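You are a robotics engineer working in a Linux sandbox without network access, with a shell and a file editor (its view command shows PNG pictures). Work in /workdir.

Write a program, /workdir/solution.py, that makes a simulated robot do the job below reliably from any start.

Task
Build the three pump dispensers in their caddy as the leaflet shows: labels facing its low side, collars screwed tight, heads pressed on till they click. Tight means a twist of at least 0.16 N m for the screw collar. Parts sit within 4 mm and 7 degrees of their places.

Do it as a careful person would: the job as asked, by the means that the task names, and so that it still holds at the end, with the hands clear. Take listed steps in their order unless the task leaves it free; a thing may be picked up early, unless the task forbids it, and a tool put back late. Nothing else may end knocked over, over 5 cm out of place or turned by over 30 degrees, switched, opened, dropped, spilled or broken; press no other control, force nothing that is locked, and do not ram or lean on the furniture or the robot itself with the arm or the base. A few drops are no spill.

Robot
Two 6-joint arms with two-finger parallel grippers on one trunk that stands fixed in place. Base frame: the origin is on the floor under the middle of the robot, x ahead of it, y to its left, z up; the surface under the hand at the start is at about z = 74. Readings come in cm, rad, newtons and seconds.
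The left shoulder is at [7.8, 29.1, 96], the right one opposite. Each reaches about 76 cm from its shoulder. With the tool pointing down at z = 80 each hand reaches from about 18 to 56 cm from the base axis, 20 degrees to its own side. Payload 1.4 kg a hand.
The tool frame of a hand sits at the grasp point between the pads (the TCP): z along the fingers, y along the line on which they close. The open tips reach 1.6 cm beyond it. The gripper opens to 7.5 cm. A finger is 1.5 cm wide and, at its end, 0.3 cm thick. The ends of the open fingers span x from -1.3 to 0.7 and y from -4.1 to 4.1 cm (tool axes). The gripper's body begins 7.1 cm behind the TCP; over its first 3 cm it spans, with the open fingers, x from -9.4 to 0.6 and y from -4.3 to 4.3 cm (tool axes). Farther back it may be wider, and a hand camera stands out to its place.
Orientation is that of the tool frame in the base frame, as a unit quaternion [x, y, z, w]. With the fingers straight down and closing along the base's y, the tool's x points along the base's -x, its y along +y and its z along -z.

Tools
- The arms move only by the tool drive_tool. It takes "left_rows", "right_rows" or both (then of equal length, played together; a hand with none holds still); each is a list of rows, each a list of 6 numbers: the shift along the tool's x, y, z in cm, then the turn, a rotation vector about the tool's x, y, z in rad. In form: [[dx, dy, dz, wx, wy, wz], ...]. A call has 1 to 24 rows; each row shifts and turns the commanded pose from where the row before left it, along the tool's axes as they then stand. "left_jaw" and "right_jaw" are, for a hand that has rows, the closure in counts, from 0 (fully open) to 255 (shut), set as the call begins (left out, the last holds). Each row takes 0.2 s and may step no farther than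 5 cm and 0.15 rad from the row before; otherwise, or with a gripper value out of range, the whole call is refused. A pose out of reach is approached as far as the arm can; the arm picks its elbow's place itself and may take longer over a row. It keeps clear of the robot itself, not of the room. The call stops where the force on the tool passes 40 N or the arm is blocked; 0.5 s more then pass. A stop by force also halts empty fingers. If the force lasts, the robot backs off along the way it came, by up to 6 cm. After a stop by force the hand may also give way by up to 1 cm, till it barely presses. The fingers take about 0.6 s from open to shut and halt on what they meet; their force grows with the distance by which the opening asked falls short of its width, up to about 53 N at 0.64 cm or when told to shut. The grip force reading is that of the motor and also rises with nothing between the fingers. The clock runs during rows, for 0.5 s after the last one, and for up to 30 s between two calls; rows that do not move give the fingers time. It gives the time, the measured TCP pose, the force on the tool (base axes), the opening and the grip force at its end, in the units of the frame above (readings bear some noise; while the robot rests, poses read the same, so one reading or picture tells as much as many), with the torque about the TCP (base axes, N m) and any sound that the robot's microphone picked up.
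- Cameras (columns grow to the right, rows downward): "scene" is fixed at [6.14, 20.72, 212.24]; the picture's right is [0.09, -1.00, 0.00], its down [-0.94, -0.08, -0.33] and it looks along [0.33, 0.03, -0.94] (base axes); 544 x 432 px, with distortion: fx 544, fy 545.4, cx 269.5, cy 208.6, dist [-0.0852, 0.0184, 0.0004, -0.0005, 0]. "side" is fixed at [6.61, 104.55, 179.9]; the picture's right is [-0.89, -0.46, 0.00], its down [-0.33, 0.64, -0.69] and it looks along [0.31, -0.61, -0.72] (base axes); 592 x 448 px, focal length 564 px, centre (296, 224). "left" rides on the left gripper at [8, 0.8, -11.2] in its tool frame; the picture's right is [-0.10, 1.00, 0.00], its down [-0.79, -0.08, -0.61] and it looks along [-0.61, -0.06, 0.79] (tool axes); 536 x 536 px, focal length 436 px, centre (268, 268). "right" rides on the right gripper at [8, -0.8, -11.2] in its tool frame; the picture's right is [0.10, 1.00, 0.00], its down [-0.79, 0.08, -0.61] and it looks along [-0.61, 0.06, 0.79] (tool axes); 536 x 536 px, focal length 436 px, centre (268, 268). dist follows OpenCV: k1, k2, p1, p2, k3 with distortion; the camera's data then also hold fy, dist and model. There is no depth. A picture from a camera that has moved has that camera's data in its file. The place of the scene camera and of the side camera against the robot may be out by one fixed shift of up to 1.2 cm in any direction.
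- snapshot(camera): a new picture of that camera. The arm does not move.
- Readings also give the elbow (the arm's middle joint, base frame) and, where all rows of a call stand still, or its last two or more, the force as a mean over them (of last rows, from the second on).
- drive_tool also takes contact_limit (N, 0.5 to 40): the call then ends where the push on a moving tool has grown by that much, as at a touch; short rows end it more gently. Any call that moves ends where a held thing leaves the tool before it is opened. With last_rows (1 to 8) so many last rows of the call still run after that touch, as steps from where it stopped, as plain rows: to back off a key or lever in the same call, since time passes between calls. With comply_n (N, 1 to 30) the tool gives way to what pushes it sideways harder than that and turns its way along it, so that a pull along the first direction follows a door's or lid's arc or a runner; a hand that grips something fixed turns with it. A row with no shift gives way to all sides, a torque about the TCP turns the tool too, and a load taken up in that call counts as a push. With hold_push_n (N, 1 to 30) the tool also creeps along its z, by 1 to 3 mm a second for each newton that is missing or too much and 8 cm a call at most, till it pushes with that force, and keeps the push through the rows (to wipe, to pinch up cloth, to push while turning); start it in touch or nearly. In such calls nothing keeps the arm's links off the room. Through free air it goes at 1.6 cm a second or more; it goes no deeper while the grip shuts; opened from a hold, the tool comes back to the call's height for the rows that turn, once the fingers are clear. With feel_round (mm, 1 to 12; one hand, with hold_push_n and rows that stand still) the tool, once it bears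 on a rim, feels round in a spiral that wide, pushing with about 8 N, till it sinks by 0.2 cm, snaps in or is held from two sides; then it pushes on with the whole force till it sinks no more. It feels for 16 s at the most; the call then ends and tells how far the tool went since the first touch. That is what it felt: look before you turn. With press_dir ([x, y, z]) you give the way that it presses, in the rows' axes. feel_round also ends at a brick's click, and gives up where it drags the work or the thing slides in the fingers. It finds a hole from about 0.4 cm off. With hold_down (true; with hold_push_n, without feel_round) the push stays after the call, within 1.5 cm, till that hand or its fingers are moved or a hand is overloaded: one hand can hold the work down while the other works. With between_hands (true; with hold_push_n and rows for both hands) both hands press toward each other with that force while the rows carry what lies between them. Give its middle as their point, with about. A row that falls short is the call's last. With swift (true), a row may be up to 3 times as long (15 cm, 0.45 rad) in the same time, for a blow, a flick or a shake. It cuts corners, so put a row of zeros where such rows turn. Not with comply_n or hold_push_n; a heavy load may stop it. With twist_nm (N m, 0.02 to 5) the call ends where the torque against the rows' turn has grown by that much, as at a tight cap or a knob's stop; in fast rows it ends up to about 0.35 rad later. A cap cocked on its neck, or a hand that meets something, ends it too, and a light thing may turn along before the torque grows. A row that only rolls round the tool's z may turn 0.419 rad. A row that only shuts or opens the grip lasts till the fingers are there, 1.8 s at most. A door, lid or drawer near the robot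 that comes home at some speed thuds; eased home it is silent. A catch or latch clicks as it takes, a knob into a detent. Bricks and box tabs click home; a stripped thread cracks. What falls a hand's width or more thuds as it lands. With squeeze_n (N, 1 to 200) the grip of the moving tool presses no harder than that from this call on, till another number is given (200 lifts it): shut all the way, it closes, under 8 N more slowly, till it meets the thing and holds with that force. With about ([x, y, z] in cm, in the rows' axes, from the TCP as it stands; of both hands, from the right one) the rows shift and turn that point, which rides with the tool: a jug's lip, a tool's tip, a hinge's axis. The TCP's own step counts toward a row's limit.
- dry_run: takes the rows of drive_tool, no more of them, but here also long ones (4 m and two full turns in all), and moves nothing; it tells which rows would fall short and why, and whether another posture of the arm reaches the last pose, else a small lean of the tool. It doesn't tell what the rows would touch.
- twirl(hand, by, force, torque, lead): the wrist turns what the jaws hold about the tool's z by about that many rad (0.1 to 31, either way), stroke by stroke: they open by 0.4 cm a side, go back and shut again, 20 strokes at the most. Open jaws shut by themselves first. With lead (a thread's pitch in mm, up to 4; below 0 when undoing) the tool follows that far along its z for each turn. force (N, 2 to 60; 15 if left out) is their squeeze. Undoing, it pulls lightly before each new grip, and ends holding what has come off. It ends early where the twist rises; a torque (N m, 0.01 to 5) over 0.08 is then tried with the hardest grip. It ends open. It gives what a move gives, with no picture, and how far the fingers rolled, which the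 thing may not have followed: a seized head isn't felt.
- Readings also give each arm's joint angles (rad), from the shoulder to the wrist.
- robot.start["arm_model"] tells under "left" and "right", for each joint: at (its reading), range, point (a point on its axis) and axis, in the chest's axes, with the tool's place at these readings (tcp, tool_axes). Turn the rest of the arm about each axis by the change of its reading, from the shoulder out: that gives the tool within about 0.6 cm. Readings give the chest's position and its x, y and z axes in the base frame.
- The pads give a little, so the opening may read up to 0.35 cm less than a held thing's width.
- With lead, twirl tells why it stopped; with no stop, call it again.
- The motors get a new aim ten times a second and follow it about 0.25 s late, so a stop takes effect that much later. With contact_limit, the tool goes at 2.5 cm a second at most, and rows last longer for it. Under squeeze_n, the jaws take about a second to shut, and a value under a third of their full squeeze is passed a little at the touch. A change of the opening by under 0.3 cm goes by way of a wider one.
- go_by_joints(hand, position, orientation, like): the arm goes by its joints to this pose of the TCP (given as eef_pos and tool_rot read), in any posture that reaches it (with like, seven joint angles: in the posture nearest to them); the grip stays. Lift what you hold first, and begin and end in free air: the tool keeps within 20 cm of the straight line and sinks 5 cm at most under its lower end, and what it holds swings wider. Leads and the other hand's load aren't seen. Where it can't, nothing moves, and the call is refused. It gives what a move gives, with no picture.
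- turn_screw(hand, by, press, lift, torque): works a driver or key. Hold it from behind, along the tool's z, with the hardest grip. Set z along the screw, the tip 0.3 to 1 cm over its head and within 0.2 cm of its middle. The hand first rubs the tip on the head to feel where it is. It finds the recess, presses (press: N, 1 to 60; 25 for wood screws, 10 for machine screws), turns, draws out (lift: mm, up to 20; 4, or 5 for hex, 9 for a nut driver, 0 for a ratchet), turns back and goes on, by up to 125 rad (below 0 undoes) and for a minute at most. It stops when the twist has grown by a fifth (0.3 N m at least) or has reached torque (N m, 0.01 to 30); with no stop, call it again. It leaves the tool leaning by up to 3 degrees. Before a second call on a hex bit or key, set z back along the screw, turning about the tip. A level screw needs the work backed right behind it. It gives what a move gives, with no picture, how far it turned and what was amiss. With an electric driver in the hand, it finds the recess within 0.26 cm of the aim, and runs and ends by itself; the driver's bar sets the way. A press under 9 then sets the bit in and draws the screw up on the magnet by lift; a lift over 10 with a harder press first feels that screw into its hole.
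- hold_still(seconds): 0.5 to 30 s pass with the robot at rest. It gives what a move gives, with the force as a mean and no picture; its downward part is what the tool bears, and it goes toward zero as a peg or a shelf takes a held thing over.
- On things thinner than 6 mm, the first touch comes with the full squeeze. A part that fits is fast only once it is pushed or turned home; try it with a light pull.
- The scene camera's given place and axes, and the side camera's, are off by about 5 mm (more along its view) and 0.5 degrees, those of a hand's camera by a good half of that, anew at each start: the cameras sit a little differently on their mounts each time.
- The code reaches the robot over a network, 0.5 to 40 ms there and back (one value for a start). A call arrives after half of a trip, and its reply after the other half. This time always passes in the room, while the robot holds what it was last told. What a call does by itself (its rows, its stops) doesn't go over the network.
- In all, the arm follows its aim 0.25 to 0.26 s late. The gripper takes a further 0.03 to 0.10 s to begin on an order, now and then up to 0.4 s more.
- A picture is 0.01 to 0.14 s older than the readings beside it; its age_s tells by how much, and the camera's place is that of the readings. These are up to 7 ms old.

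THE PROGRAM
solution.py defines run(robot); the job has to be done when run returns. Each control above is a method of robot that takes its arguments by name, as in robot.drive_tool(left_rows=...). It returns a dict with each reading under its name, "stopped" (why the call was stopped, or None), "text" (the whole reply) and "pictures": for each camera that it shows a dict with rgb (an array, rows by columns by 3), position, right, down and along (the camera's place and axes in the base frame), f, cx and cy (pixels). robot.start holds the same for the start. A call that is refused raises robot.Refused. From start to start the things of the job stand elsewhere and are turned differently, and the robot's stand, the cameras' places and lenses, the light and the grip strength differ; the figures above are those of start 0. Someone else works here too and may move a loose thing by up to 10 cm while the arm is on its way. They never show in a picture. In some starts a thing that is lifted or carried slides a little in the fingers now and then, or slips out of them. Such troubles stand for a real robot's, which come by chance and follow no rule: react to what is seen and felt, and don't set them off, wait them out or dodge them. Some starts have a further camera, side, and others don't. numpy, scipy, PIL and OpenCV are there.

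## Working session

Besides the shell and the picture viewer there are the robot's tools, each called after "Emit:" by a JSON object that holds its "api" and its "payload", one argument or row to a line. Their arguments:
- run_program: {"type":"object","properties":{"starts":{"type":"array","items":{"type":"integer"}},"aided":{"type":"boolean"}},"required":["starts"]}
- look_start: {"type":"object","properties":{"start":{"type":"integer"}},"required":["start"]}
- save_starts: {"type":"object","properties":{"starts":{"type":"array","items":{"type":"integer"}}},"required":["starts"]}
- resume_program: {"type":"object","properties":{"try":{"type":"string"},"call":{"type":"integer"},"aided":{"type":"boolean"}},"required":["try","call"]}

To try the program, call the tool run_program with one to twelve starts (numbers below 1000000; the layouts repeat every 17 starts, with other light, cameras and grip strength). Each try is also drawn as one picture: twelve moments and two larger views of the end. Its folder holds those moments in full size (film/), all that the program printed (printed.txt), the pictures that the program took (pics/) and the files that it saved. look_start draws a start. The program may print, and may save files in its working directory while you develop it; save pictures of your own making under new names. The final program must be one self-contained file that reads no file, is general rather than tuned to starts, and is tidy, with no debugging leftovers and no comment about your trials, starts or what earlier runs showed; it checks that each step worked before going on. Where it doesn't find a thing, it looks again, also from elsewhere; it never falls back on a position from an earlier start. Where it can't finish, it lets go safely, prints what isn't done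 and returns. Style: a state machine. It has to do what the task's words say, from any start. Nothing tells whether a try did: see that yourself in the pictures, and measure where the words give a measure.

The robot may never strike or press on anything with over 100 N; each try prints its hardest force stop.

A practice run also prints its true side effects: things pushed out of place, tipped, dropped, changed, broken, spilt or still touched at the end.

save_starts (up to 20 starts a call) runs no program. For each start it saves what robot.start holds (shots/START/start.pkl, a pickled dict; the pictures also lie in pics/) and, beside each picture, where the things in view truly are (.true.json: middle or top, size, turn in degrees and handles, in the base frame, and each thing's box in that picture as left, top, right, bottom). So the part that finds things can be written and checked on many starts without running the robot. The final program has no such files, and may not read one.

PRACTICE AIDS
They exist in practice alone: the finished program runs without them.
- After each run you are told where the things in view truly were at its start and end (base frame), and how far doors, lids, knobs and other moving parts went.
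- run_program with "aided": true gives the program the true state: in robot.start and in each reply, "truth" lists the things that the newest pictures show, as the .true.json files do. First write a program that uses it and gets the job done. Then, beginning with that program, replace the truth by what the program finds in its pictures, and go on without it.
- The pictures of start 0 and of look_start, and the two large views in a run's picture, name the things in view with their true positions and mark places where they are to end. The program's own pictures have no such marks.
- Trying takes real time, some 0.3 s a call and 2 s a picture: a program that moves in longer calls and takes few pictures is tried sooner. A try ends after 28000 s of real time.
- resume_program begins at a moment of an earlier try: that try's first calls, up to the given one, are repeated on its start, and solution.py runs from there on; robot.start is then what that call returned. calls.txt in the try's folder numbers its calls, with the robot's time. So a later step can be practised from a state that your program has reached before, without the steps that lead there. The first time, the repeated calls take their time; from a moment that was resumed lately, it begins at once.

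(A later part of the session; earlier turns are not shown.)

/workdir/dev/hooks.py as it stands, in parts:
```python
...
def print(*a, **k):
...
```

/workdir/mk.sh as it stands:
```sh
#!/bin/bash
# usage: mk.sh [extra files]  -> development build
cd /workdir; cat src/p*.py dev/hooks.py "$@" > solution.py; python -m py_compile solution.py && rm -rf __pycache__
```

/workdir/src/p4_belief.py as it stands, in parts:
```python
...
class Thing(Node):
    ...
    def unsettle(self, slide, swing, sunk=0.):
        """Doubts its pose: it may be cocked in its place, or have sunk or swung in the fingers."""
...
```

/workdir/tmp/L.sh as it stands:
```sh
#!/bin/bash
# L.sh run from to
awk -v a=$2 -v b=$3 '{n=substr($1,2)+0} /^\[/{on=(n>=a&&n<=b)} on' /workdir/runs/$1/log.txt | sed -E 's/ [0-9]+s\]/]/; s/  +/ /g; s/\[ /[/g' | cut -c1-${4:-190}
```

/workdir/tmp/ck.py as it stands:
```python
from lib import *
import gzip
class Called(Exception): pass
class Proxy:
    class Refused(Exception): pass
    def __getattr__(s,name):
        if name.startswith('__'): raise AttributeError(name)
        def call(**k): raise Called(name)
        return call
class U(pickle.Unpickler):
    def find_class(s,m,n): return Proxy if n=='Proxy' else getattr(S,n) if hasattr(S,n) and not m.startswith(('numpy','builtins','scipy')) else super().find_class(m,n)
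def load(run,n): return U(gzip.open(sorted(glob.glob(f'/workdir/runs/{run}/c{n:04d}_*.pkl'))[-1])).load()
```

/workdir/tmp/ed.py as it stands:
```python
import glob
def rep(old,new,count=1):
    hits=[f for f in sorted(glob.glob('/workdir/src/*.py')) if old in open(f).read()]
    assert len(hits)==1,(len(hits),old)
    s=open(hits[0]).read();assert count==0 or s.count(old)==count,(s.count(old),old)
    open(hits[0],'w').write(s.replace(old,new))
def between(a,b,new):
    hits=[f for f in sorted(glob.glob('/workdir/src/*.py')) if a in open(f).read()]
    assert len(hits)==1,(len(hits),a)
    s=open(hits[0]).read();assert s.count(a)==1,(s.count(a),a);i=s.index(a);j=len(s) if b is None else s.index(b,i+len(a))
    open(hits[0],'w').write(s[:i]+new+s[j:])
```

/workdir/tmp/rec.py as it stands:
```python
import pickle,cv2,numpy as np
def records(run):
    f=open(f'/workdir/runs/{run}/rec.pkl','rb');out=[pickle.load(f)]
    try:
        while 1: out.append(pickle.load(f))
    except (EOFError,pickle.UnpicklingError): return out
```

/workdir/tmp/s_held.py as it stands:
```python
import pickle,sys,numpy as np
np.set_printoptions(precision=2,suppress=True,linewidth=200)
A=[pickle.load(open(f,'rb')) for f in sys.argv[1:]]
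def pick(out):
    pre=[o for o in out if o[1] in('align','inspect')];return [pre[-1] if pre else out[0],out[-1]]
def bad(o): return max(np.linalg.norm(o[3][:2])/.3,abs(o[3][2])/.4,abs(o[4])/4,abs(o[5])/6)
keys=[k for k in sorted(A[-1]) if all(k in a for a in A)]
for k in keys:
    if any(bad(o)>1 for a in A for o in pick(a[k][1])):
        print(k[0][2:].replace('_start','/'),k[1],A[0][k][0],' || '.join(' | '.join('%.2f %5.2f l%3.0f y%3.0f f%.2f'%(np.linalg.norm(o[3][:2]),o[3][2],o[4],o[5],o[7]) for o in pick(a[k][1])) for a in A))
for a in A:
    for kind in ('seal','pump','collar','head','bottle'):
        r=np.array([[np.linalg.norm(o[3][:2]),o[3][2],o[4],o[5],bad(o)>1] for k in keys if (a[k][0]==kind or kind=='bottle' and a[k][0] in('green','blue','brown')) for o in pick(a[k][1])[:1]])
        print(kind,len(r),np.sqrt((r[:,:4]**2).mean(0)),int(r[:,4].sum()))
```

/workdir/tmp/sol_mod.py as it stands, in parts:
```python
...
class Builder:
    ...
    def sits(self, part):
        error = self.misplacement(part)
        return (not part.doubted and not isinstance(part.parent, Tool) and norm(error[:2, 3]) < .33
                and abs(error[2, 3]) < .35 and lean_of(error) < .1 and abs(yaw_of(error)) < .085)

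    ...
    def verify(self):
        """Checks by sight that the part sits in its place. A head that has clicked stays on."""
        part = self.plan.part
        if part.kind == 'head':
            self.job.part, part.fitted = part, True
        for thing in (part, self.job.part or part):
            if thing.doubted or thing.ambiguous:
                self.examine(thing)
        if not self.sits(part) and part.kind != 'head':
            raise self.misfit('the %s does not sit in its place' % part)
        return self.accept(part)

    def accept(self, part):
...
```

```bash
cd /workdir/tmp; export OMP_NUM_THREADS=1 OPENBLAS_NUM_THREADS=1; time python t_held.py held1.pkl held0.pkl 2>&1 | tail -3; python s_held.py held0.pkl held1.pkl; bash L.sh 027_start109 350 392 150 2>/dev/null | grep -v END | head -70
```

```text
155 155
5/42 211 pump 0.16 -0.41 l -0 y  0 f0.38 | 0.43 -0.29 l  1 y  0 f0.76 || 0.16 -0.41 l -0 y  0 f0.38 | 0.43 -0.29 l  1 y  0 f0.76
5/47 746 head 0.86  0.02 l -1 y-32 f-1.00 | 0.92  0.07 l -1 y-31 f-1.00 || 0.86  0.02 l -1 y-32 f-1.00 | 0.92  0.07 l -1 y-31 f-1.00
5/55 244 pump 0.41 -0.25 l  1 y  0 f0.25 | 0.14 -0.04 l  0 y  0 f0.85 || 0.41 -0.25 l  1 y  0 f0.25 | 0.14 -0.04 l  0 y  0 f0.85
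5/68 1047 head 1.04 -0.23 l  0 y-41 f-1.00 | 1.07 -0.20 l -0 y-41 f-1.00 || 1.04 -0.23 l  0 y-41 f-1.00 | 1.07 -0.20 l -0 y-41 f-1.00
7/102 351 pump 0.54  0.10 l  7 y  0 f0.53 | 0.08 -0.03 l  0 y  0 f0.88 || 0.08  0.09 l  1 y  0 f0.50 | 0.07  0.01 l -0 y  0 f0.77
7/102 914 head 0.96 -0.27 l -0 y-38 f-1.00 | 0.89 -0.31 l  0 y-38 f-1.00 || 0.96 -0.27 l -0 y-38 f-1.00 | 0.89 -0.31 l  0 y-38 f-1.00
7/104 450 pump 1.64  0.26 l-14 y  0 f-1.00 | 1.88  0.50 l-14 y  0 f0.01 || 0.16 -0.04 l -0 y  0 f0.81 | 0.56  0.17 l -0 y  0 f0.80
7/105 750 head 0.50  0.02 l -1 y 16 f0.74 | 0.50  0.02 l  1 y 15 f0.86 || 0.50  0.02 l -1 y 16 f0.74 | 0.50  0.02 l  1 y 15 f0.86
7/109 387 seal 0.11  0.08 l -9 y  0 f0.66 | 0.04  0.00 l -7 y  0 f0.56 || 0.11  0.08 l -9 y  0 f0.66 | 0.04  0.00 l -7 y  0 f0.56
seal 28 [0.09 0.05 1.76 0.  ] 1
pump 50 [0.27 0.14 2.34 0.  ] 4
collar 31 [0.1  0.06 0.58 0.  ] 0
head 12 [ 0.51  0.12  0.74 19.2 ] 4
bottle 34 [0.11 0.05 0.54 1.02] 0
seal 28 [0.09 0.05 1.76 0.  ] 1
pump 50 [0.11 0.14 0.54 0.  ] 2
collar 31 [0.1  0.06 0.58 0.  ] 0
head 12 [ 0.51  0.12  0.74 19.2 ] 4
bottle 34 [0.11 0.05 0.54 1.05] 0
[350] st F [0.8, -0.5, 0.1] M [-0.01, 0.03, -0.04] lag [-4 -16 10 -8 7 4] open 1.32 off 0.40 8.31 
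[351] look left 0.1s gre0.97 pum0.97 pum0.90 pum0.49
[351] pump true [31.2 32.9 92.6] yaw -3.0 tilt 1 err [-0.66 -0.04 -0.05] dyaw 0.0 lean 0.8 Q0.97/1.91 inhand [0.08 0. 0.03] [0. -0.3 -0. ]
[351] blue true [30.9 32.9 81.3] yaw 178.0 tilt 0 err [-0.64 -0.03 -0. ] dyaw -0.1 lean 0.1
[352] st F [0.0, 0.0, 0.6] M [-0.05, 0.05, -0.03] lag [-8 7 11 -16 5 1] open 1.32 off 0.30 4.17 
[353] look left 0.1s gre0.94 bro1.00 pum0.97 pum0.82 pum0.42
[353] pump true [31.1 32.9 88.5] yaw -3.0 tilt 1 err [-0.65 -0.07 -0.03] dyaw -0.0 lean 0.7 Q0.97/1.55 inhand [0.08 0. 0.02] [0. -0. -0.]
[353] blue true [30.9 32.9 81.3] yaw 178.0 tilt 0 err [-0.63 -0.06 -0. ] dyaw -0.0 lean 0.1
[353] == centre pump of the blue bottle 
[354] settle 1 calls err 0.74 [0.02 0.01 -0.08]
[355] look left 0.1s gre0.78 bro1.00 pum0.95 pum0.72 MISS pump
[355] pump true [31.1 32.8 87.7] yaw -2.0 tilt 1 err [-0.64 0.02 -0. ] dyaw 0.0 lean 1.1 Q0.95/1.40 inhand [0.09 0. 0.01] [-0. 0.1 -0. ]
[355] blue true [30.9 32.9 81.3] yaw 178.0 tilt 0 err [-0.65 -0.04 -0. ] dyaw 0.0 lean 0.1
[358] settle 3 calls err 1.58 [-0.07 0.02 -0.07]
[358] == work_in pump of the blue bottle 
[359] st F [-0.5, -0.1, 0.8] M [-0.02, 0.05, 0.01] lag [1 1 12 -7 9 -13] open 1.32 off 0.45 0.12 
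[359] == release pump of the blue bottle 
[361] jaws (2.92,) 2.92 0.1
[363] look left 0.1s fin0.99 fin0.99 gre0.97 blu1.00 bro0.97 pum0.95 pum0.71 pum0.58
[363] pump true [30.9 33.1 84.3] yaw -2.0 tilt 0 err [-0.35 0.17 -0.17] dyaw -0.0 lean 0.4 Q0.95/0.76 
[363] blue true [30.9 33. 81.3] yaw 177.0 tilt 0 err [-0.61 -0.1 0. ] dyaw 0.9 lean 0.1
[363] == verify pump of the blue bottle 
[363] PRINT pump of the blue bottle: the pump does not sit in its place
[363] pump true [30.9 33.1 84.3] yaw -2.0 tilt 0 err [-0.35 0.17 -0.17] dyaw -0.0 lean 0.4
[363] == recover pump of the blue bottle 
[363] == choose pump of the blue bottle 
[364] look scene 0.1s 
[365] look side 0.1s 
[365] == approach pump of the blue bottle left cost 0.55 tilt 10 pump [30.52 33.24 87.72] 
[366] jaws (3.8899999999999997,) 3.84 0.0
[368] look left 0.2s fin1.00 fin0.99 gre0.64 blu0.99 cad0.97 bro0.99 col0.75 pum0.94
[368] pump true [30.9 33.1 84.3] yaw -2.0 tilt 0 err [-0.47 0.04 -0.13] dyaw -0.0 lean 0.8 Q0.94/0.57 
[368] == grasp pump of the blue bottle 
[369] settle 0 calls err 0.47 [0.09 -0.06 -0.08]
[370] look left 0.1s fin1.00 fin0.97 gre0.59 blu1.00 cad0.98 bro0.97 col0.79 pum1.00
[370] pump true [30.9 33.1 84.3] yaw -2.0 tilt 0 err [-0.48 0.01 -0.13] dyaw 0.0 lean 0.6 Q1.00/0.68 
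[372] settle 1 calls err 0.66 [-0.08 0.02 0.03]
[373] jaws (0, 45) 1.37 42.6
[375] look left 0.2s gre0.87 blu0.77 cad0.95 bro0.91 pum0.89 pum0.94 pum0.59 MISS seal
[375] pump true [30.5 33.2 96.9] yaw -2.0 tilt 0 err [-0.48 0.01 -0.04] dyaw -0.0 lean 0.2 Q0.89/1.37 inhand [-0.03 -0.01 -0.05] [0.3 0.3 -0.6]
[375] == align pump of the blue bottle 
[375] == check_seal pump of the blue bottle 
[377] look left 0.1s blu0.87 sea0.99 cad0.94 bro0.97 col1.00 hea0.97 pum0.89
[377] pump true [31.8 25.9 92.7] yaw 0.0 tilt 5 err [-0.59 -0.11 -0.08] dyaw -0.0 lean 4.4 Q0.89/1.14 inhand [-0.03 -0.01 -0.05] [0.3 0.5 -0.6]
[377] blue true [30.9 33.1 81.3] yaw 178.0 tilt 0 err [-0.6 -0.19 0. ] dyaw -0.1 lean 0.0
[377] == choose pump of the blue bottle 
[377] == put_aside seal of the blue bottle 
[377] == align seal of the blue bottle 
[380] look left 0.1s pum0.89
[380] pump true [36.6 54.6 83.9] yaw 105.0 tilt 29 err [-0.55 -0.23 -0.07] dyaw 0.0 lean 29.1 Q0.89/1.34 inhand [-0.03 -0.01 -0.05] [0.3 0.5 -0.5]
[380] == set_down seal of the blue bottle 
[381] st F [0.3, -0.8, 3.2] M [0.01, -0.11, 0.03] lag [3 27 3 30 20 3] open 1.37 off 0.41 -0.18 
[381] == release seal of the blue bottle 
[383] TEXT None ['heard: thud']
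[383] jaws (2.97,) 2.94 0.1
[385] STAND from None pump true [37.1 53.7 74.9] yaw 66.0 tilt 85 err [-0.57 -0.04 0.01] dyaw 0.0 lean 85.0
[385] POISE 0.00 -> 1.00 pump true [37.1 53.7 74.9] yaw 66.0 tilt 85 err [-0.56 -0.05 0.06] dyaw 0.0 lean 85.7
[385] look left 0.4s fin0.99 fin0.99 pum1.00
[385] pump true [37.1 53.7 74.9] yaw 66.0 tilt 85 err [-0.56 -0.05 0.06] dyaw 0.0 lean 85.7 Q1.00/2.49 
[385] == choose seal of the blue bottle 
[386] look scene 0.1s 
[387] look side 0.2s 
[387] == approach seal of the blue bottle left cost 0.42 tilt 5 seal [30.65 33.13 87.01] 
[388] jaws (4.82,) 4.82 0.0
[390] look left 0.2s fin0.96 fin0.99 gre0.92 blu0.63 sea0.98 cad0.89 bro0.99 pum0.77 pum0.39
[390] seal true [31.1 33.2 87.9] yaw 95.0 tilt 26 err [-0.66 -0.06 -0.13] dyaw 0.0 lean 15.3 Q0.98/1.00 
[390] == grasp seal of the blue bottle 
[391] settle 0 calls err 0.80 [-0.17 -0.14 0.1 ]
[392] look left 0.1s fin0.99 fin0.99 gre0.88 blu0.75 sea1.00 cad0.89 bro0.99 pum0.70
[392] seal true [31.1 33.2 87.9] yaw 95.0 tilt 26 err [-0.67 -0.1 -0.08] dyaw -0.0 lean 17.7 Q1.00/0.80 
real	2m4.612s
user	3m51.300s
sys	0m2.906s
```

```bash
cd /workdir/tmp; cat > e33.py <<'EOF'
from ed import *
rep('''        """Checks by sight that the part sits in its place. A head that has clicked stays on."""
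        part = self.plan.part
        if part.kind == 'head':
            self.job.part, part.fitted = part, True
''','''        """Checks by sight that the part sits in its place. A head that has clicked stays on.

        One that doesn't seem to sit gets a second look from another side.
        """
        _, arm, part, _, _ = self.plan
        if part.kind == 'head':
            self.job.part, part.fitted = part, True
        elif not self.sits(part):
            part.unsettle(1, 1)
            part.doubted, part.viewpoints = True, [self.world.cameras[arm.side].p]
''')
EOF
python e33.py; cd ..; awk 'length>100' src/p*.py; grep -h "PRINT" runs/02[57]_*/log.txt | sed 's/.*PRINT //; s/^[^:]*: //' | sort | uniq -c | sort -rn; ./mk.sh
```

```text
     21 All three dispensers are built.
     14 found no seal
     13 no hand can take it
      8 got no clear view of the seal
      7 it missed its way in
      6 it caught on the rim
      5 the collar is no longer where it was
      3 the seal slipped out of the left hand
      3 a pose is out of reach of the left arm
      2 the brown slipped out of the left hand
      2 got no clear view of the pump
      1 the seal is no longer where it was
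      1 the right arm fell short of its aim
      1 the pump slipped out of the right hand
      1 the pump does not sit in its place
      1 the head slipped out of the right hand
      1 the head slipped out of the left hand
      1 the fingers did not close on the pump
      1 the collar slipped out of the right hand
      1 the collar slipped out of the left hand
      1 seal of the green bottle, seal of the blue bottle, pump of the green bottle, pump of the blue bottle, collar of the green bottle, collar of the brown bottle, collar of the blue bottle, head of the green bottle, head of the brown bottle, head of the blue bottle.
      1 seal of the green bottle, pump of the green bottle, collar of the green bottle, head of the green bottle.
      1 head of the brown bottle, head of the blue bottle.
      1 a pose is out of reach of the right arm
```

Emit:
{"api": "run_program", "payload": {
  "starts": [112,113,114,115,116,117,118,119,120,121,122,123],
  "aided": true
}}

```text
start 112: the program ran to its end; ended at 1211 s after 805 calls; force stops 0; side effects: none; picture: runs/028_start112/film.png
truly, at the start (base frame, cm): caddy middle [35.5, 35.9, 77.1], turned 91.0 degrees; green bottle middle [53.9, 71.3, 80.1], turned 178.0 degrees; neck seal middle [58.4, 43.7, 74.6], turned 19.0 degrees; pump middle [50.0, 3.0, 82.4], turned -90.0 degrees; brown bottle middle [31.8, 67.6, 80.1], turned 77.0 degrees; neck seal middle [24.3, 33.5, 74.6], turned -116.0 degrees; pump middle [50.0, -3.0, 82.4], turned -90.0 degrees; blue bottle middle [51.0, 59.5, 80.1], turned 174.0 degrees; neck seal middle [33.0, 7.7, 74.6], turned 150.0 degrees; pump middle [50.0, -9.0, 82.4], turned -90.0 degrees; screw collar middle [33.9, 18.9, 75.1], turned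 57.0 degrees; pump head middle [54.2, 27.6, 75.1], turned 54.0 degrees; screw collar middle [40.4, -14.5, 75.1], turned -34.0 degrees; pump head middle [19.2, 30.8, 75.1], turned -8.0 degrees; screw collar middle [55.6, 20.2, 75.1], turned -175.0 degrees; pump head middle [41.0, 18.0, 75.1], turned 15.0 degrees
truly, at the end (base frame, cm): caddy middle [35.5, 35.9, 77.1], turned 91.0 degrees; green bottle middle [35.5, 28.1, 81.3], turned 92.0 degrees; pump middle [35.5, 28.2, 84.3], turned -72.0 degrees; brown bottle middle [35.5, 36.0, 81.3], turned 91.0 degrees; pump middle [35.5, 36.0, 84.3], turned -52.0 degrees; blue bottle middle [35.4, 43.8, 81.3], turned 91.0 degrees; pump middle [35.4, 43.8, 84.3], turned -90.0 degrees; screw collar middle [35.5, 36.0, 87.3], turned 115.0 degrees; pump head middle [37.1, 28.2, 91.7], turned 90.0 degrees; screw collar middle [35.4, 43.8, 87.3], turned -11.0 degrees; pump head middle [37.0, 43.8, 91.7], turned 92.0 degrees; screw collar middle [35.5, 28.1, 87.3], turned -146.0 degrees; pump head middle [37.1, 36.0, 91.7], turned 90.0 degrees
('[805]', 'All three dispensers are built.') setbacks 1

start 113: the program ran to its end; ended at 1196 s after 803 calls; force stops 0; side effects: none; picture: runs/028_start113/film.png
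truly, at the start (base frame, cm): caddy middle [47.1, 17.4, 77.1], turned -93.0 degrees; green bottle middle [45.4, 35.4, 80.1], turned 34.0 degrees; neck seal middle [27.2, 26.3, 74.6], turned -97.0 degrees; pump middle [55.0, -2.0, 82.4], turned -90.0 degrees; brown bottle middle [56.1, 48.0, 80.1], turned -80.0 degrees; neck seal middle [47.5, 42.2, 74.6], turned -8.0 degrees; pump middle [55.0, -8.0, 82.4], turned -90.0 degrees; blue bottle middle [69.7, 61.5, 80.1], turned -61.0 degrees; neck seal middle [35.2, 25.9, 74.6], turned -54.0 degrees; pump middle [55.0, -14.0, 82.4], turned -90.0 degrees; screw collar middle [35.5, 20.8, 75.1], turned -83.0 degrees; pump head middle [60.2, 12.7, 75.1], turned 91.0 degrees; screw collar middle [31.9, -11.5, 75.1], turned 153.0 degrees; pump head middle [30.2, 19.7, 75.1], turned -178.0 degrees; screw collar middle [32.9, -17.8, 75.1], turned -46.0 degrees; pump head middle [41.2, 0.4, 75.1], turned 39.0 degrees
truly, at the end (base frame, cm): caddy middle [47.1, 17.4, 77.1], turned -94.0 degrees; green bottle middle [47.6, 25.4, 81.3], turned -94.0 degrees; pump middle [47.7, 25.3, 84.3], turned -67.0 degrees; brown bottle middle [47.2, 17.4, 81.3], turned -96.0 degrees; pump middle [47.2, 17.4, 84.3], turned -70.0 degrees; blue bottle middle [46.5, 9.6, 81.3], turned -93.0 degrees; pump middle [46.5, 9.6, 84.3], turned -59.0 degrees; screw collar middle [47.6, 25.4, 87.3], turned -142.0 degrees; pump head middle [45.6, 17.5, 91.8], turned -93.0 degrees; screw collar middle [47.2, 17.4, 87.3], turned 141.0 degrees; pump head middle [46.1, 25.4, 91.8], turned -94.0 degrees; screw collar middle [46.5, 9.6, 87.3], turned 17.0 degrees; pump head middle [45.0, 9.7, 91.8], turned -95.0 degrees
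('[803]', 'All three dispensers are built.') setbacks 1

start 114: the program ran to its end; ended at 1287 s after 851 calls; force stops 0; side effects: none; picture: runs/028_start114/film.png
truly, at the start (base frame, cm): caddy middle [49.2, 22.8, 77.1], turned 112.0 degrees; green bottle middle [36.7, 31.0, 80.1], turned -171.0 degrees; neck seal middle [29.7, 32.0, 74.6], turned -146.0 degrees; pump middle [50.0, -7.0, 82.4], turned -90.0 degrees; brown bottle middle [40.7, 45.9, 80.1], turned -100.0 degrees; neck seal middle [43.3, 53.8, 74.6], turned -69.0 degrees; pump middle [50.0, -13.0, 82.4], turned -90.0 degrees; blue bottle middle [23.5, 38.6, 80.1], turned 111.0 degrees; neck seal middle [27.5, -4.2, 74.6], turned 51.0 degrees; pump middle [50.0, -19.0, 82.4], turned -90.0 degrees; screw collar middle [41.8, 7.0, 75.1], turned 90.0 degrees; pump head middle [37.4, 18.1, 75.1], turned 157.0 degrees; screw collar middle [21.6, -10.3, 75.1], turned -159.0 degrees; pump head middle [36.1, 2.4, 75.1], turned 87.0 degrees; screw collar middle [41.4, -3.6, 75.1], turned 83.0 degrees; pump head middle [29.2, 19.4, 75.1], turned 72.0 degrees
truly, at the end (base frame, cm): caddy middle [49.2, 22.9, 77.1], turned 112.0 degrees; green bottle middle [52.2, 15.6, 81.3], turned 111.0 degrees; pump middle [52.1, 15.6, 84.3], turned -7.0 degrees; brown bottle middle [49.2, 23.0, 81.3], turned -67.0 degrees; pump middle [49.2, 23.0, 84.3], turned 0.0 degrees; blue bottle middle [46.3, 30.2, 81.3], turned 110.0 degrees; pump middle [46.3, 30.2, 84.3], turned -122.0 degrees; screw collar middle [52.2, 15.6, 87.3], turned 56.0 degrees; pump head middle [50.7, 23.5, 91.7], turned 111.0 degrees; screw collar middle [46.3, 30.2, 87.3], turned -101.0 degrees; pump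 head middle [53.6, 16.2, 91.8], turned 112.0 degrees; screw collar middle [49.2, 23.0, 87.3], turned -130.0 degrees; pump head middle [47.8, 30.8, 91.8], turned 112.0 degrees
('[851]', 'All three dispensers are built.') setbacks 2

start 115: the program ran to its end; ended at 1205 s after 805 calls; force stops 0; side effects: none; picture: runs/028_start115/film.png
truly, at the start (base frame, cm): caddy middle [25.8, 52.1, 77.1], turned -43.0 degrees; green bottle middle [27.9, 69.2, 80.1], turned -34.0 degrees; neck seal middle [19.6, 70.5, 74.6], turned -99.0 degrees; pump middle [50.9, 41.0, 82.4], turned -45.0 degrees; brown bottle middle [6.9, 66.1, 80.1], turned -17.0 degrees; neck seal middle [-2.6, 62.6, 74.6], turned 20.0 degrees; pump middle [55.2, 36.8, 82.4], turned -45.0 degrees; blue bottle middle [8.7, 76.0, 80.1], turned 48.0 degrees; neck seal middle [23.5, 32.4, 74.6], turned 45.0 degrees; pump middle [59.4, 32.5, 82.4], turned -45.0 degrees; screw collar middle [41.7, 45.7, 75.1], turned -102.0 degrees; pump head middle [26.6, 26.1, 75.1], turned 86.0 degrees; screw collar middle [44.0, 30.8, 75.1], turned 154.0 degrees; pump head middle [32.5, 57.4, 75.1], turned 15.0 degrees; screw collar middle [48.0, 20.5, 75.1], turned -141.0 degrees; pump head middle [20.8, 41.3, 75.1], turned -97.0 degrees
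truly, at the end (base frame, cm): caddy middle [25.8, 52.1, 77.1], turned -43.0 degrees; green bottle middle [20.2, 57.6, 81.3], turned 137.0 degrees; pump middle [31.6, 46.7, 84.3], turned 24.0 degrees; brown bottle middle [25.8, 52.0, 81.3], turned -46.0 degrees; blue bottle middle [31.6, 46.7, 81.3], turned -45.0 degrees; pump middle [25.7, 52.0, 84.3], turned -69.0 degrees; screw collar middle [31.6, 46.7, 87.3], turned 155.0 degrees; pump head middle [30.5, 45.6, 91.8], turned -44.0 degrees; screw collar middle [20.2, 57.6, 87.3], turned 92.0 degrees; pump head middle [24.7, 50.8, 91.8], turned -43.0 degrees; screw collar middle [25.8, 52.0, 87.3], turned -72.0 degrees; pump head middle [19.1, 56.5, 91.8], turned -43.0 degrees
('[805]', 'All three dispensers are built.') setbacks 1

start 116: the program ran to its end; ended at 2410 s after 1300 calls; force stops 0; side effects: none; picture: runs/028_start116/film.png
truly, at the start (base frame, cm): caddy middle [32.4, 27.7, 77.1], turned -58.0 degrees; green bottle middle [59.5, 22.8, 80.1], turned -47.0 degrees; neck seal middle [30.8, 52.3, 74.6], turned 13.0 degrees; pump middle [55.0, -2.0, 82.4], turned -90.0 degrees; brown bottle middle [42.4, 52.3, 80.1], turned 65.0 degrees; neck seal middle [48.4, 34.4, 74.6], turned 27.0 degrees; pump middle [55.0, -8.0, 82.4], turned -90.0 degrees; blue bottle middle [48.8, 22.0, 80.1], turned 10.0 degrees; neck seal middle [54.1, 32.3, 74.6], turned 76.0 degrees; pump middle [55.0, -14.0, 82.4], turned -90.0 degrees; screw collar middle [35.7, 10.9, 75.1], turned -138.0 degrees; pump head middle [54.5, 12.6, 75.1], turned -176.0 degrees; screw collar middle [31.0, -13.0, 75.1], turned -163.0 degrees; pump head middle [74.2, -11.1, 75.1], turned -72.0 degrees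; screw collar middle [40.5, -0.4, 75.1], turned 119.0 degrees; pump head middle [31.0, 2.0, 75.1], turned -146.0 degrees
truly, at the end (base frame, cm): caddy middle [32.4, 27.7, 77.1], turned -58.0 degrees; green bottle middle [28.1, 34.4, 81.3], turned 124.0 degrees; pump middle [32.2, 27.8, 84.3], turned -146.0 degrees; brown bottle middle [32.2, 27.8, 81.3], turned -58.0 degrees; pump middle [28.2, 34.4, 84.3], turned -7.0 degrees; blue bottle middle [36.6, 21.0, 81.3], turned 125.0 degrees; neck seal middle [36.5, 21.0, 87.2], turned -28.0 degrees; pump middle [36.5, 21.0, 84.3], turned -48.0 degrees; pump head middle [26.9, 33.5, 91.8], turned -56.0 degrees; screw collar middle [32.2, 27.8, 87.3], turned -162.0 degrees; pump head middle [30.9, 27.0, 91.8], turned -59.0 degrees; screw collar middle [28.1, 34.4, 87.3], turned 164.0 degrees; pump head middle [46.7, 6.2, 75.1], turned -138.0 degrees
('[1300]', 'Not done: collar of the blue bottle, head of the blue bottle.') setbacks 10

start 117: the program ran to its end; ended at 1296 s after 889 calls; force stops 0; side effects: none; picture: runs/028_start117/film.png
truly, at the start (base frame, cm): caddy middle [53.3, 38.7, 77.1], turned -64.0 degrees; green bottle middle [40.3, 59.4, 80.1], turned 121.0 degrees; neck seal middle [35.6, 50.9, 74.6], turned 164.0 degrees; pump middle [50.0, 13.0, 82.4], turned -90.0 degrees; brown bottle middle [27.0, 56.3, 80.1], turned -112.0 degrees; neck seal middle [49.9, 65.9, 74.6], turned -100.0 degrees; pump middle [50.0, 7.0, 82.4], turned -90.0 degrees; blue bottle middle [36.1, 68.7, 80.1], turned 18.0 degrees; neck seal middle [29.9, 44.7, 74.6], turned 89.0 degrees; pump middle [50.0, 1.0, 82.4], turned -90.0 degrees; screw collar middle [21.1, 8.0, 75.1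], turned -175.0 degrees; pump head middle [37.9, 16.5, 75.1], turned 161.0 degrees; screw collar middle [38.0, -6.9, 75.1], turned -38.0 degrees; pump head middle [46.4, -12.9, 75.1], turned 121.0 degrees; screw collar middle [59.7, 22.2, 75.1], turned 22.0 degrees; pump head middle [58.8, 13.7, 75.1], turned 79.0 degrees
truly, at the end (base frame, cm): caddy middle [53.3, 38.7, 77.1], turned -64.0 degrees; green bottle middle [49.8, 45.8, 81.3], turned 114.0 degrees; pump middle [53.2, 38.7, 84.3], turned -23.0 degrees; brown bottle middle [53.2, 38.7, 81.3], turned 117.0 degrees; pump middle [49.8, 45.8, 84.3], turned -9.0 degrees; blue bottle middle [56.8, 31.7, 81.3], turned -67.0 degrees; pump middle [56.8, 31.7, 84.3], turned -73.0 degrees; screw collar middle [56.8, 31.7, 87.3], turned 5.0 degrees; pump head middle [48.4, 45.1, 91.8], turned -64.0 degrees; screw collar middle [49.8, 45.8, 87.3], turned 44.0 degrees; pump head middle [51.8, 38.0, 91.8], turned -64.0 degrees; screw collar middle [53.2, 38.7, 87.3], turned 47.0 degrees; pump head middle [55.3, 31.0, 91.8], turned -64.0 degrees
('[889]', 'All three dispensers are built.') setbacks 0

start 118: the program ran to its end; ended at 1442 s after 932 calls; force stops 0; side effects: none; picture: runs/028_start118/film.png
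truly, at the start (base frame, cm): caddy middle [39.6, 32.4, 77.1], turned 0.0 degrees; green bottle middle [39.3, 61.2, 80.1], turned -115.0 degrees; neck seal middle [31.2, 50.4, 74.6], turned 97.0 degrees; pump middle [55.0, 8.0, 82.4], turned -90.0 degrees; brown bottle middle [60.0, 48.6, 80.1], turned 10.0 degrees; neck seal middle [48.4, 52.3, 74.6], turned -96.0 degrees; pump middle [55.0, 2.0, 82.4], turned -90.0 degrees; blue bottle middle [36.9, 43.3, 80.1], turned 108.0 degrees; neck seal middle [29.9, 40.4, 74.6], turned 77.0 degrees; pump middle [55.0, -4.0, 82.4], turned -90.0 degrees; screw collar middle [36.7, 2.2, 75.1], turned 86.0 degrees; pump head middle [52.8, 40.0, 75.1], turned 73.0 degrees; screw collar middle [67.5, -1.6, 75.1], turned 39.0 degrees; pump head middle [53.8, -18.1, 75.1], turned -108.0 degrees; screw collar middle [26.1, -3.7, 75.1], turned -34.0 degrees; pump head middle [47.9, 3.3, 75.1], turned -176.0 degrees
truly, at the end (base frame, cm): caddy middle [39.6, 32.4, 77.1], turned 0.0 degrees; green bottle middle [31.7, 32.4, 81.3], turned 178.0 degrees; pump middle [31.7, 32.4, 84.3], turned -60.0 degrees; brown bottle middle [39.6, 32.5, 81.3], turned 1.0 degrees; pump middle [39.7, 32.5, 84.3], turned -126.0 degrees; blue bottle middle [47.5, 32.5, 81.3], turned 180.0 degrees; pump middle [47.4, 32.5, 84.3], turned 20.0 degrees; screw collar middle [39.6, 32.5, 87.3], turned -157.0 degrees; pump head middle [31.7, 30.8, 91.8], turned 1.0 degrees; screw collar middle [47.5, 32.5, 87.3], turned 147.0 degrees; pump head middle [39.7, 30.9, 91.8], turned 0.0 degrees; screw collar middle [31.7, 32.4, 87.3], turned 100.0 degrees; pump head middle [47.4, 30.9, 91.8], turned -1.0 degrees
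('[932]', 'All three dispensers are built.') setbacks 0

start 119: the program ran to its end; ended at 1618 s after 1031 calls; force stops 0; side effects: none; picture: runs/028_start119/film.png
truly, at the start (base frame, cm): caddy middle [48.7, 34.2, 77.1], turned -79.0 degrees; green bottle middle [30.2, 61.0, 80.1], turned 173.0 degrees; neck seal middle [46.3, 18.4, 74.6], turned 168.0 degrees; pump middle [55.0, 3.0, 82.4], turned -90.0 degrees; brown bottle middle [34.9, 36.6, 80.1], turned 158.0 degrees; neck seal middle [27.3, 41.0, 74.6], turned 30.0 degrees; pump middle [55.0, -3.0, 82.4], turned -90.0 degrees; blue bottle middle [38.8, 54.4, 80.1], turned -159.0 degrees; neck seal middle [60.2, 37.8, 74.6], turned -15.0 degrees; pump middle [55.0, -9.0, 82.4], turned -90.0 degrees; screw collar middle [46.7, 7.9, 75.1], turned 164.0 degrees; pump head middle [47.1, -0.3, 75.1], turned -174.0 degrees; screw collar middle [73.3, -4.6, 75.1], turned 174.0 degrees; pump head middle [30.4, -3.0, 75.1], turned 32.0 degrees; screw collar middle [41.0, -4.7, 75.1], turned -4.0 degrees; pump head middle [34.7, -14.9, 75.1], turned 149.0 degrees
truly, at the end (base frame, cm): caddy middle [48.7, 34.2, 77.1], turned -79.0 degrees; green bottle middle [47.2, 41.8, 81.3], turned 100.0 degrees; pump middle [47.1, 41.8, 84.3], turned -74.0 degrees; brown bottle middle [48.6, 34.2, 81.3], turned 102.0 degrees; pump middle [48.6, 34.2, 84.3], turned -61.0 degrees; blue bottle middle [50.1, 26.4, 81.3], turned 102.0 degrees; pump middle [50.2, 26.5, 84.3], turned -166.0 degrees; screw collar middle [48.6, 34.2, 87.3], turned -100.0 degrees; pump head middle [47.0, 33.8, 91.8], turned -78.0 degrees; screw collar middle [50.1, 26.4, 87.3], turned -139.0 degrees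; pump head middle [48.6, 26.1, 91.8], turned -77.0 degrees; screw collar middle [47.2, 41.8, 87.3], turned 19.0 degrees; pump head middle [45.6, 41.5, 91.8], turned -79.0 degrees
('[1031]', 'All three dispensers are built.') setbacks 6

start 120: the program ran to its end; ended at 1259 s after 805 calls; force stops 0; side effects: none; picture: runs/028_start120/film.png
truly, at the start (base frame, cm): caddy middle [37.5, 29.2, 77.1], turned 178.0 degrees; green bottle middle [42.6, 60.2, 80.1], turned -75.0 degrees; neck seal middle [36.3, 40.5, 74.6], turned 134.0 degrees; pump middle [50.0, -7.0, 82.4], turned -90.0 degrees; brown bottle middle [56.4, 35.5, 80.1], turned 94.0 degrees; neck seal middle [33.5, 12.7, 74.6], turned 144.0 degrees; pump middle [50.0, -13.0, 82.4], turned -90.0 degrees; blue bottle middle [44.4, 45.3, 80.1], turned 42.0 degrees; neck seal middle [24.5, 7.9, 74.6], turned 170.0 degrees; pump middle [50.0, -19.0, 82.4], turned -90.0 degrees; screw collar middle [56.4, 17.3, 75.1], turned 77.0 degrees; pump head middle [43.7, 2.5, 75.1], turned 123.0 degrees; screw collar middle [25.2, -6.1, 75.1], turned 161.0 degrees; pump head middle [25.3, -17.8, 75.1], turned -175.0 degrees; screw collar middle [40.5, 11.4, 75.1], turned -94.0 degrees; pump head middle [39.8, -19.6, 75.1], turned 78.0 degrees
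truly, at the end (base frame, cm): caddy middle [37.5, 29.3, 77.1], turned 177.0 degrees; green bottle middle [45.4, 28.9, 81.3], turned 178.0 degrees; pump middle [45.4, 28.8, 84.3], turned -91.0 degrees; brown bottle middle [37.5, 29.2, 81.3], turned 178.0 degrees; pump middle [37.5, 29.2, 84.3], turned 8.0 degrees; blue bottle middle [29.6, 29.7, 81.3], turned -3.0 degrees; pump middle [29.6, 29.6, 84.3], turned 32.0 degrees; screw collar middle [29.6, 29.7, 87.3], turned 106.0 degrees; pump head middle [37.6, 30.8, 91.8], turned 177.0 degrees; screw collar middle [37.5, 29.2, 87.3], turned -50.0 degrees; pump head middle [45.5, 30.4, 91.8], turned 178.0 degrees; screw collar middle [45.4, 28.9, 87.3], turned -126.0 degrees; pump head middle [29.7, 31.2, 91.8], turned 176.0 degrees
('[805]', 'All three dispensers are built.') setbacks 2

start 121: the program ran to its end; ended at 1267 s after 827 calls; force stops 0; side effects: none; picture: runs/028_start121/film.png
truly, at the start (base frame, cm): caddy middle [51.1, 9.0, 77.1], turned -89.0 degrees; green bottle middle [50.0, 39.4, 80.1], turned -93.0 degrees; neck seal middle [55.8, 44.1, 74.6], turned -18.0 degrees; pump middle [55.0, -12.0, 82.4], turned -90.0 degrees; brown bottle middle [31.0, 48.4, 80.1], turned 78.0 degrees; neck seal middle [32.8, -10.7, 74.6], turned -19.0 degrees; pump middle [55.0, -18.0, 82.4], turned -90.0 degrees; blue bottle middle [29.5, 36.6, 80.1], turned -24.0 degrees; neck seal middle [32.1, 14.3, 74.6], turned 61.0 degrees; pump middle [55.0, -24.0, 82.4], turned -90.0 degrees; screw collar middle [36.6, 8.8, 75.1], turned -125.0 degrees; pump head middle [39.2, 23.0, 75.1], turned 79.0 degrees; screw collar middle [59.4, 1.4, 75.1], turned -138.0 degrees; pump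 head middle [25.3, 13.3, 75.1], turned -179.0 degrees; screw collar middle [41.5, -3.1, 75.1], turned -123.0 degrees; pump head middle [42.4, -13.1, 75.1], turned -85.0 degrees
truly, at the end (base frame, cm): caddy middle [51.1, 9.0, 77.1], turned -89.0 degrees; green bottle middle [51.0, 16.8, 81.3], turned -89.0 degrees; pump middle [51.0, 16.8, 84.3], turned -18.0 degrees; brown bottle middle [51.1, 8.9, 81.3], turned 91.0 degrees; pump middle [51.1, 8.9, 84.3], turned -53.0 degrees; blue bottle middle [51.3, 1.2, 81.3], turned -93.0 degrees; pump middle [51.2, 1.2, 84.3], turned -94.0 degrees; screw collar middle [51.0, 16.8, 87.3], turned -113.0 degrees; pump head middle [49.7, 1.2, 91.8], turned -90.0 degrees; screw collar middle [51.3, 1.2, 87.3], turned 82.0 degrees; pump head middle [49.4, 16.8, 91.8], turned -88.0 degrees; screw collar middle [51.1, 8.9, 87.3], turned -104.0 degrees; pump head middle [49.5, 8.8, 91.8], turned -87.0 degrees
('[827]', 'All three dispensers are built.') setbacks 0

start 122: the program ran to its end; ended at 1322 s after 851 calls; force stops 0; side effects: none; picture: runs/028_start122/film.png
truly, at the start (base frame, cm): caddy middle [50.9, 15.8, 77.1], turned 80.0 degrees; green bottle middle [47.0, 50.6, 80.1], turned -33.0 degrees; neck seal middle [42.0, 31.1, 74.6], turned -104.0 degrees; pump middle [55.0, -12.0, 82.4], turned -90.0 degrees; brown bottle middle [36.8, 40.7, 80.1], turned 117.0 degrees; neck seal middle [56.7, 34.0, 74.6], turned 98.0 degrees; pump middle [55.0, -18.0, 82.4], turned -90.0 degrees; blue bottle middle [66.1, 47.5, 80.1], turned 113.0 degrees; neck seal middle [29.2, -3.7, 74.6], turned -63.0 degrees; pump middle [55.0, -24.0, 82.4], turned -90.0 degrees; screw collar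 middle [60.9, 14.9, 75.1], turned 97.0 degrees; pump head middle [33.1, -21.0, 75.1], turned 98.0 degrees; screw collar middle [46.4, -1.2, 75.1], turned -37.0 degrees; pump head middle [41.4, -13.5, 75.1], turned -146.0 degrees; screw collar middle [36.0, -39.2, 75.1], turned -133.0 degrees; pump head middle [32.4, 16.6, 75.1], turned -57.0 degrees
truly, at the end (base frame, cm): caddy middle [50.8, 15.8, 77.1], turned 80.0 degrees; green bottle middle [49.3, 8.0, 81.3], turned -100.0 degrees; pump middle [50.8, 15.7, 84.3], turned -20.0 degrees; brown bottle middle [50.9, 15.7, 81.3], turned 81.0 degrees; pump middle [52.3, 23.6, 84.3], turned -110.0 degrees; blue bottle middle [52.3, 23.5, 81.3], turned 80.0 degrees; pump middle [49.3, 8.0, 84.3], turned -39.0 degrees; screw collar middle [49.3, 8.0, 87.3], turned 122.0 degrees; pump head middle [53.9, 23.3, 91.7], turned 80.0 degrees; screw collar middle [50.9, 15.7, 87.3], turned -35.0 degrees; pump head middle [52.4, 15.5, 91.7], turned 79.0 degrees; screw collar middle [52.3, 23.5, 87.3], turned -22.0 degrees; pump head middle [50.8, 7.7, 91.8], turned 80.0 degrees
('[851]', 'All three dispensers are built.') setbacks 0

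start 123: the program ran to its end; ended at 1125 s after 763 calls; force stops 0; side effects: none; picture: runs/028_start123/film.png
truly, at the start (base frame, cm): caddy middle [39.9, 40.2, 77.1], turned 180.0 degrees; green bottle middle [39.1, 93.6, 80.1], turned 178.0 degrees; neck seal middle [29.8, 69.5, 74.6], turned 11.0 degrees; pump middle [50.0, 23.0, 82.4], turned -90.0 degrees; brown bottle middle [48.5, 53.9, 80.1], turned -69.0 degrees; neck seal middle [22.5, 32.3, 74.6], turned 48.0 degrees; pump middle [50.0, 17.0, 82.4], turned -90.0 degrees; blue bottle middle [56.7, 84.0, 80.1], turned -101.0 degrees; neck seal middle [38.0, 59.3, 74.6], turned 29.0 degrees; pump middle [50.0, 11.0, 82.4], turned -90.0 degrees; screw collar middle [23.7, 53.0, 75.1], turned -132.0 degrees; pump head middle [36.3, 28.1, 75.1], turned 111.0 degrees; screw collar middle [42.6, 8.7, 75.1], turned 66.0 degrees; pump head middle [23.7, 12.1, 75.1], turned 26.0 degrees; screw collar middle [35.2, 15.0, 75.1], turned -148.0 degrees; pump head middle [62.0, 17.9, 75.1], turned 171.0 degrees
truly, at the end (base frame, cm): caddy middle [39.7, 39.8, 77.1], turned 180.0 degrees; green bottle middle [47.5, 39.6, 81.3], turned -180.0 degrees; pump middle [39.7, 39.8, 84.3], turned 10.0 degrees; brown bottle middle [39.8, 39.8, 81.3], turned -178.0 degrees; pump middle [47.5, 39.7, 84.3], turned -24.0 degrees; blue bottle middle [31.8, 39.7, 81.3], turned -179.0 degrees; pump middle [31.8, 39.7, 84.3], turned -72.0 degrees; screw collar middle [47.5, 39.6, 87.3], turned -81.0 degrees; pump head middle [47.6, 41.2, 91.8], turned 178.0 degrees; screw collar middle [31.8, 39.7, 87.3], turned -63.0 degrees; pump head middle [39.7, 41.4, 91.7], turned 179.0 degrees;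 screw collar middle [39.8, 39.8, 87.3], turned -4.0 degrees; pump head middle [31.8, 41.3, 91.8], turned -180.0 degrees
('[763]', 'All three dispensers are built.') setbacks 0
```

```bash
cd /workdir; for d in runs/028_*; do echo $d $(tail -1 $d/log.txt); done; grep "PRINT\|TEXT\|RELAY\|DRAG" runs/028_start116/log.txt | cut -c1-170; grep -h PRINT runs/028_start1{12,13,14,15,19,20}/log.txt | cut -c1-150
```

```text
runs/028_start112 [805 3085s] END cpu 86
runs/028_start113 [803 3103s] END cpu 87
runs/028_start114 [851 3312s] END cpu 89
runs/028_start115 [805 3131s] END cpu 83
runs/028_start116 [1300 5692s] END cpu 285
runs/028_start117 [889 3271s] END cpu 87
runs/028_start118 [932 3449s] END cpu 105
runs/028_start119 [1031 3757s] END cpu 109
runs/028_start120 [805 3120s] END cpu 108
runs/028_start121 [827 3192s] END cpu 89
runs/028_start122 [851 3218s] END cpu 89
runs/028_start123 [763 2951s] END cpu 73
[36 169s] == approach green bottle right cost 4.30 tilt -154 head [ 76.09 -10.57  74.  ] DRAG [ 66.94 -21.16  74.  ] 
[50 245s] == approach green bottle right cost 2.67 tilt -166 head [ 72.84 -15.13  74.  ] DRAG [ 66.3 -22.7  74. ] 
[70 312s] == approach green bottle right cost 2.30 tilt 166 head [ 70.12 -19.7   74.  ] DRAG [ 63.84 -22.8   74.  ] 
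[87 367s] == approach green bottle right cost 1.69 tilt -177 head [ 67.52 -22.52  74.  ] DRAG [ 63.66 -23.54  74.  ] 
[151 595s] TEXT stopped in row 10 (left hand): the held thing left the tool; the commanded pose is now the measured one ['stopped in row 10 (left hand): the held thing le
[151 595s] PRINT green bottle: the green bottle slipped out of the left hand
[156 620s] == approach green bottle left cost 4.32 tilt -55 green [55.31 23.86 76.51] RELAY [56. 46. 74.] 
[402 1445s] PRINT pump of the green bottle: the fingers did not close on the pump
[510 1869s] PRINT pump of the blue bottle: the pump is no longer where it was
[579 2069s] TEXT stopped in row 11 (left hand): the held thing left the tool; the commanded pose is now the measured one ['heard: thud, thud', 'stopped in row 11 (left ha
[579 2069s] PRINT collar of the green bottle: the collar slipped out of the left hand
[886 3538s] PRINT collar of the blue bottle: found no collar
[896 3584s] PRINT collar of the blue bottle: got no clear view of the collar
[957 3872s] PRINT collar of the blue bottle: got no clear view of the collar
[1080 4601s] PRINT collar of the blue bottle: found no collar
[1176 5125s] PRINT collar of the blue bottle: found no collar
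[1192 5198s] TEXT stopped in row 13 (left hand): the held thing left the tool; the commanded pose is now the measured one ['heard: thud', 'stopped in row 13 (left hand): 
[1192 5198s] PRINT head of the green bottle: the head slipped out of the left hand
[1223 5332s] TEXT None ['heard: snap']
[1244 5438s] == approach head of the brown bottle right cost 4.28 tilt 40 head [ 63.99 -23.84  73.99] RELAY [38.77 -8.66 74.  ] 
[1292 5661s] TEXT None ['heard: snap']
[1300 5692s] PRINT Not done: collar of the blue bottle, head of the blue bottle.
[301 1053s] PRINT pump of the brown bottle: it missed its way in
[805 3085s] PRINT All three dispensers are built.
[699 2800s] PRINT head of the brown bottle: the fingers did not close on the head
[803 3103s] PRINT All three dispensers are built.
[133 416s] PRINT seal of the green bottle: the seal is no longer where it was
[289 1063s] PRINT pump of the brown bottle: it missed its way in
[851 3312s] PRINT All three dispensers are built.
[260 804s] PRINT pump of the green bottle: the fingers did not close on the pump
[805 3131s] PRINT All three dispensers are built.
[76 291s] PRINT green bottle: the pump slipped out of the right hand
[127 472s] PRINT green bottle: it missed its way in
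[217 801s] PRINT blue bottle: it missed its way in
[366 1323s] PRINT pump of the green bottle: it missed its way in
[387 1448s] PRINT pump of the green bottle: it missed its way in
[480 1801s] PRINT pump of the blue bottle: the fingers did not close on the pump
[1031 3757s] PRINT All three dispensers are built.
[22 102s] PRINT green bottle: got no clear view of the head
[77 277s] PRINT brown bottle: got no clear view of the head
[805 3120s] PRINT All three dispensers are built.
```

```bash
cd /workdir; bash tmp/L.sh 028_start116 566 590 170 | grep -v "END\|settle"; cd tmp; python - <<'EOF'
from replay import records
R=records('028_start116')
for n in list(range(570,900))+list(range(900,1300,5)):
    r=R[n][2]
    if r.get('pictures') and 'truth' in r:
        c=[(t['centre'],t.get('tilt')) for t in r['truth'] if t['name']=='screw collar' and not 86<t['centre'][2]<89]
        s=str(c)
        if s!=globals().get('last') and n<640 or n>=780 and c and s!=globals().get('last'): print(n,list(r['pictures']),s)
        last=s
EOF
```

```text
[566] jaws (5.58,) 5.67 0.0
[569] look left 0.1s fin1.00 fin0.99 rac1.00 col1.00 col0.90 hea0.83
[569] collar true [35.7 10.9 75.1] yaw -138.0 tilt 0 err [0.17 0.19 0.02] dyaw 0.0 lean 0.0 Q0.90/1.00 
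[569] == grasp collar of the green bottle 
[572] look left 0.1s fin1.00 fin1.00 col0.77
[572] collar true [35.7 10.9 75.1] yaw -138.0 tilt 0 err [0.17 0.18 0.02] dyaw 0.0 lean 0.0 Q0.77/1.00 
[576] jaws (0, 35) 3.05 34.6
[578] look left 0.1s col1.00 col0.93 hea0.57
[578] collar true [35.4 10.9 77. ] yaw -137.0 tilt 1 err [0.25 0.14 0.04] dyaw -0.0 lean 1.1 Q0.93/0.63 inhand [-0.04 0. -0.04] [-0. -0. 0.]
[578] == align collar of the green bottle 
[579] TEXT stopped in row 11 (left hand): the held thing left the tool; the commanded pose is now the measured one ['heard: thud, thud', 'stopped in row 11 (left hand): t
[579] Traceback (most recent call last):
 File "solution.py", line 2298, in step
 self.state = self.state()
 ~~~~~~~~~~^^
 File "solution.py", line 2704, in align
 arm.travel(arm.postures(self.carried_to(place.entry + HOVER)))
 ~~~~~~~~~~^^^^^^^^^^^^^^^^^^^^^^^^^^^^^^^^^^^^^^^^^^^^^^^^^^^^
 File "solution.py", line 1749, in travel
 self.follow(path)
 ~~~~~~~~~~~^^^^^^
 File "solution.py", line 1683, in follow
 stopped = self.command(aims)
 File "solution.py", line 1660, in command
 raise Slip('the %s slipped out of the %s hand' % (load, self.side))
<run_path>.Slip: the collar slipped out of the left hand

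[579] PRINT collar of the green bottle: the collar slipped out of the left hand
[579] collar true [40.5 -0.4 75.1] yaw 119.0 tilt 0 err [-7.45 15.39 21.09] dyaw 0.0 lean 0.6
[579] == slipped collar of the green bottle 
[579] == recover collar of the green bottle 
[579] == choose collar of the green bottle 
[580] look scene 1.2s 
[581] look side 0.9s 
[581] == approach collar of the green bottle left cost 0.48 tilt 10 collar [40.68 -0.27 74.01] 
[582] jaws (5.58,) 5.67 0.1
[585] look left 0.1s fin0.98 fin0.99 rac0.97 col1.00
[585] collar true [40.5 -0.4 75.1] yaw 119.0 tilt 0 err [0.17 0.13 0.01] dyaw -0.0 lean 0.0 Q1.00/1.00 
[585] == grasp collar of the green bottle 
[587] look left 0.1s fin0.99 fin0.99 rac1.00 col0.98
[587] collar true [40.5 -0.4 75.1] yaw 119.0 tilt 0 err [0.18 0.13 0.01] dyaw 0.0 lean 0.0 Q0.98/1.00 
572 ['left'] [([35.7, 10.9, 75.1], 0), ([31.0, -13.0, 75.1], 0), ([40.5, -0.4, 75.1], 0)]
578 ['left'] [([35.4, 10.9, 77.0], 1), ([31.0, -13.0, 75.1], 0), ([40.5, -0.4, 75.1], 0)]
580 ['scene'] [([11.5, 19.6, 5.7], 176), ([31.0, -13.0, 75.1], 0), ([40.5, -0.4, 75.1], 0)]
581 ['side'] [([11.4, 19.6, 5.7], 180), ([31.0, -13.0, 75.1], 0), ([40.5, -0.4, 75.1], 0)]
585 ['left'] [([31.0, -13.0, 75.1], 0), ([40.5, -0.4, 75.1], 0)]
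593 ['left'] [([31.0, -13.0, 75.1], 0), ([40.3, 0.0, 76.6], 2)]
596 ['left'] [([31.0, -13.0, 75.1], 0), ([28.1, 34.4, 95.7], 1)]
598 ['left'] [([31.0, -13.0, 75.1], 0), ([28.3, 34.4, 93.6], 0)]
604 ['left'] [([31.0, -13.0, 75.1], 0), ([28.2, 34.2, 90.2], 1)]
607 ['left'] [([31.0, -13.0, 75.1], 0), ([28.1, 34.5, 89.7], 1)]
615 ['left'] [([31.0, -13.0, 75.1], 0)]
794 ['left'] [([11.4, 19.6, 5.7], 180)]
806 ['left'] [([11.4, 19.6, 5.7], 180)]
856 ['left'] [([11.4, 19.6, 5.7], 180)]
879 ['left'] [([11.4, 19.6, 5.7], 180)]
925 ['right'] [([11.4, 19.6, 5.7], 180)]
970 ['right'] [([11.4, 19.6, 5.7], 180)]
1020 ['left'] [([11.4, 19.6, 5.7], 180)]
1060 ['right'] [([11.4, 19.6, 5.7], 180)]
1115 ['right'] [([11.4, 19.6, 5.7], 180)]
```

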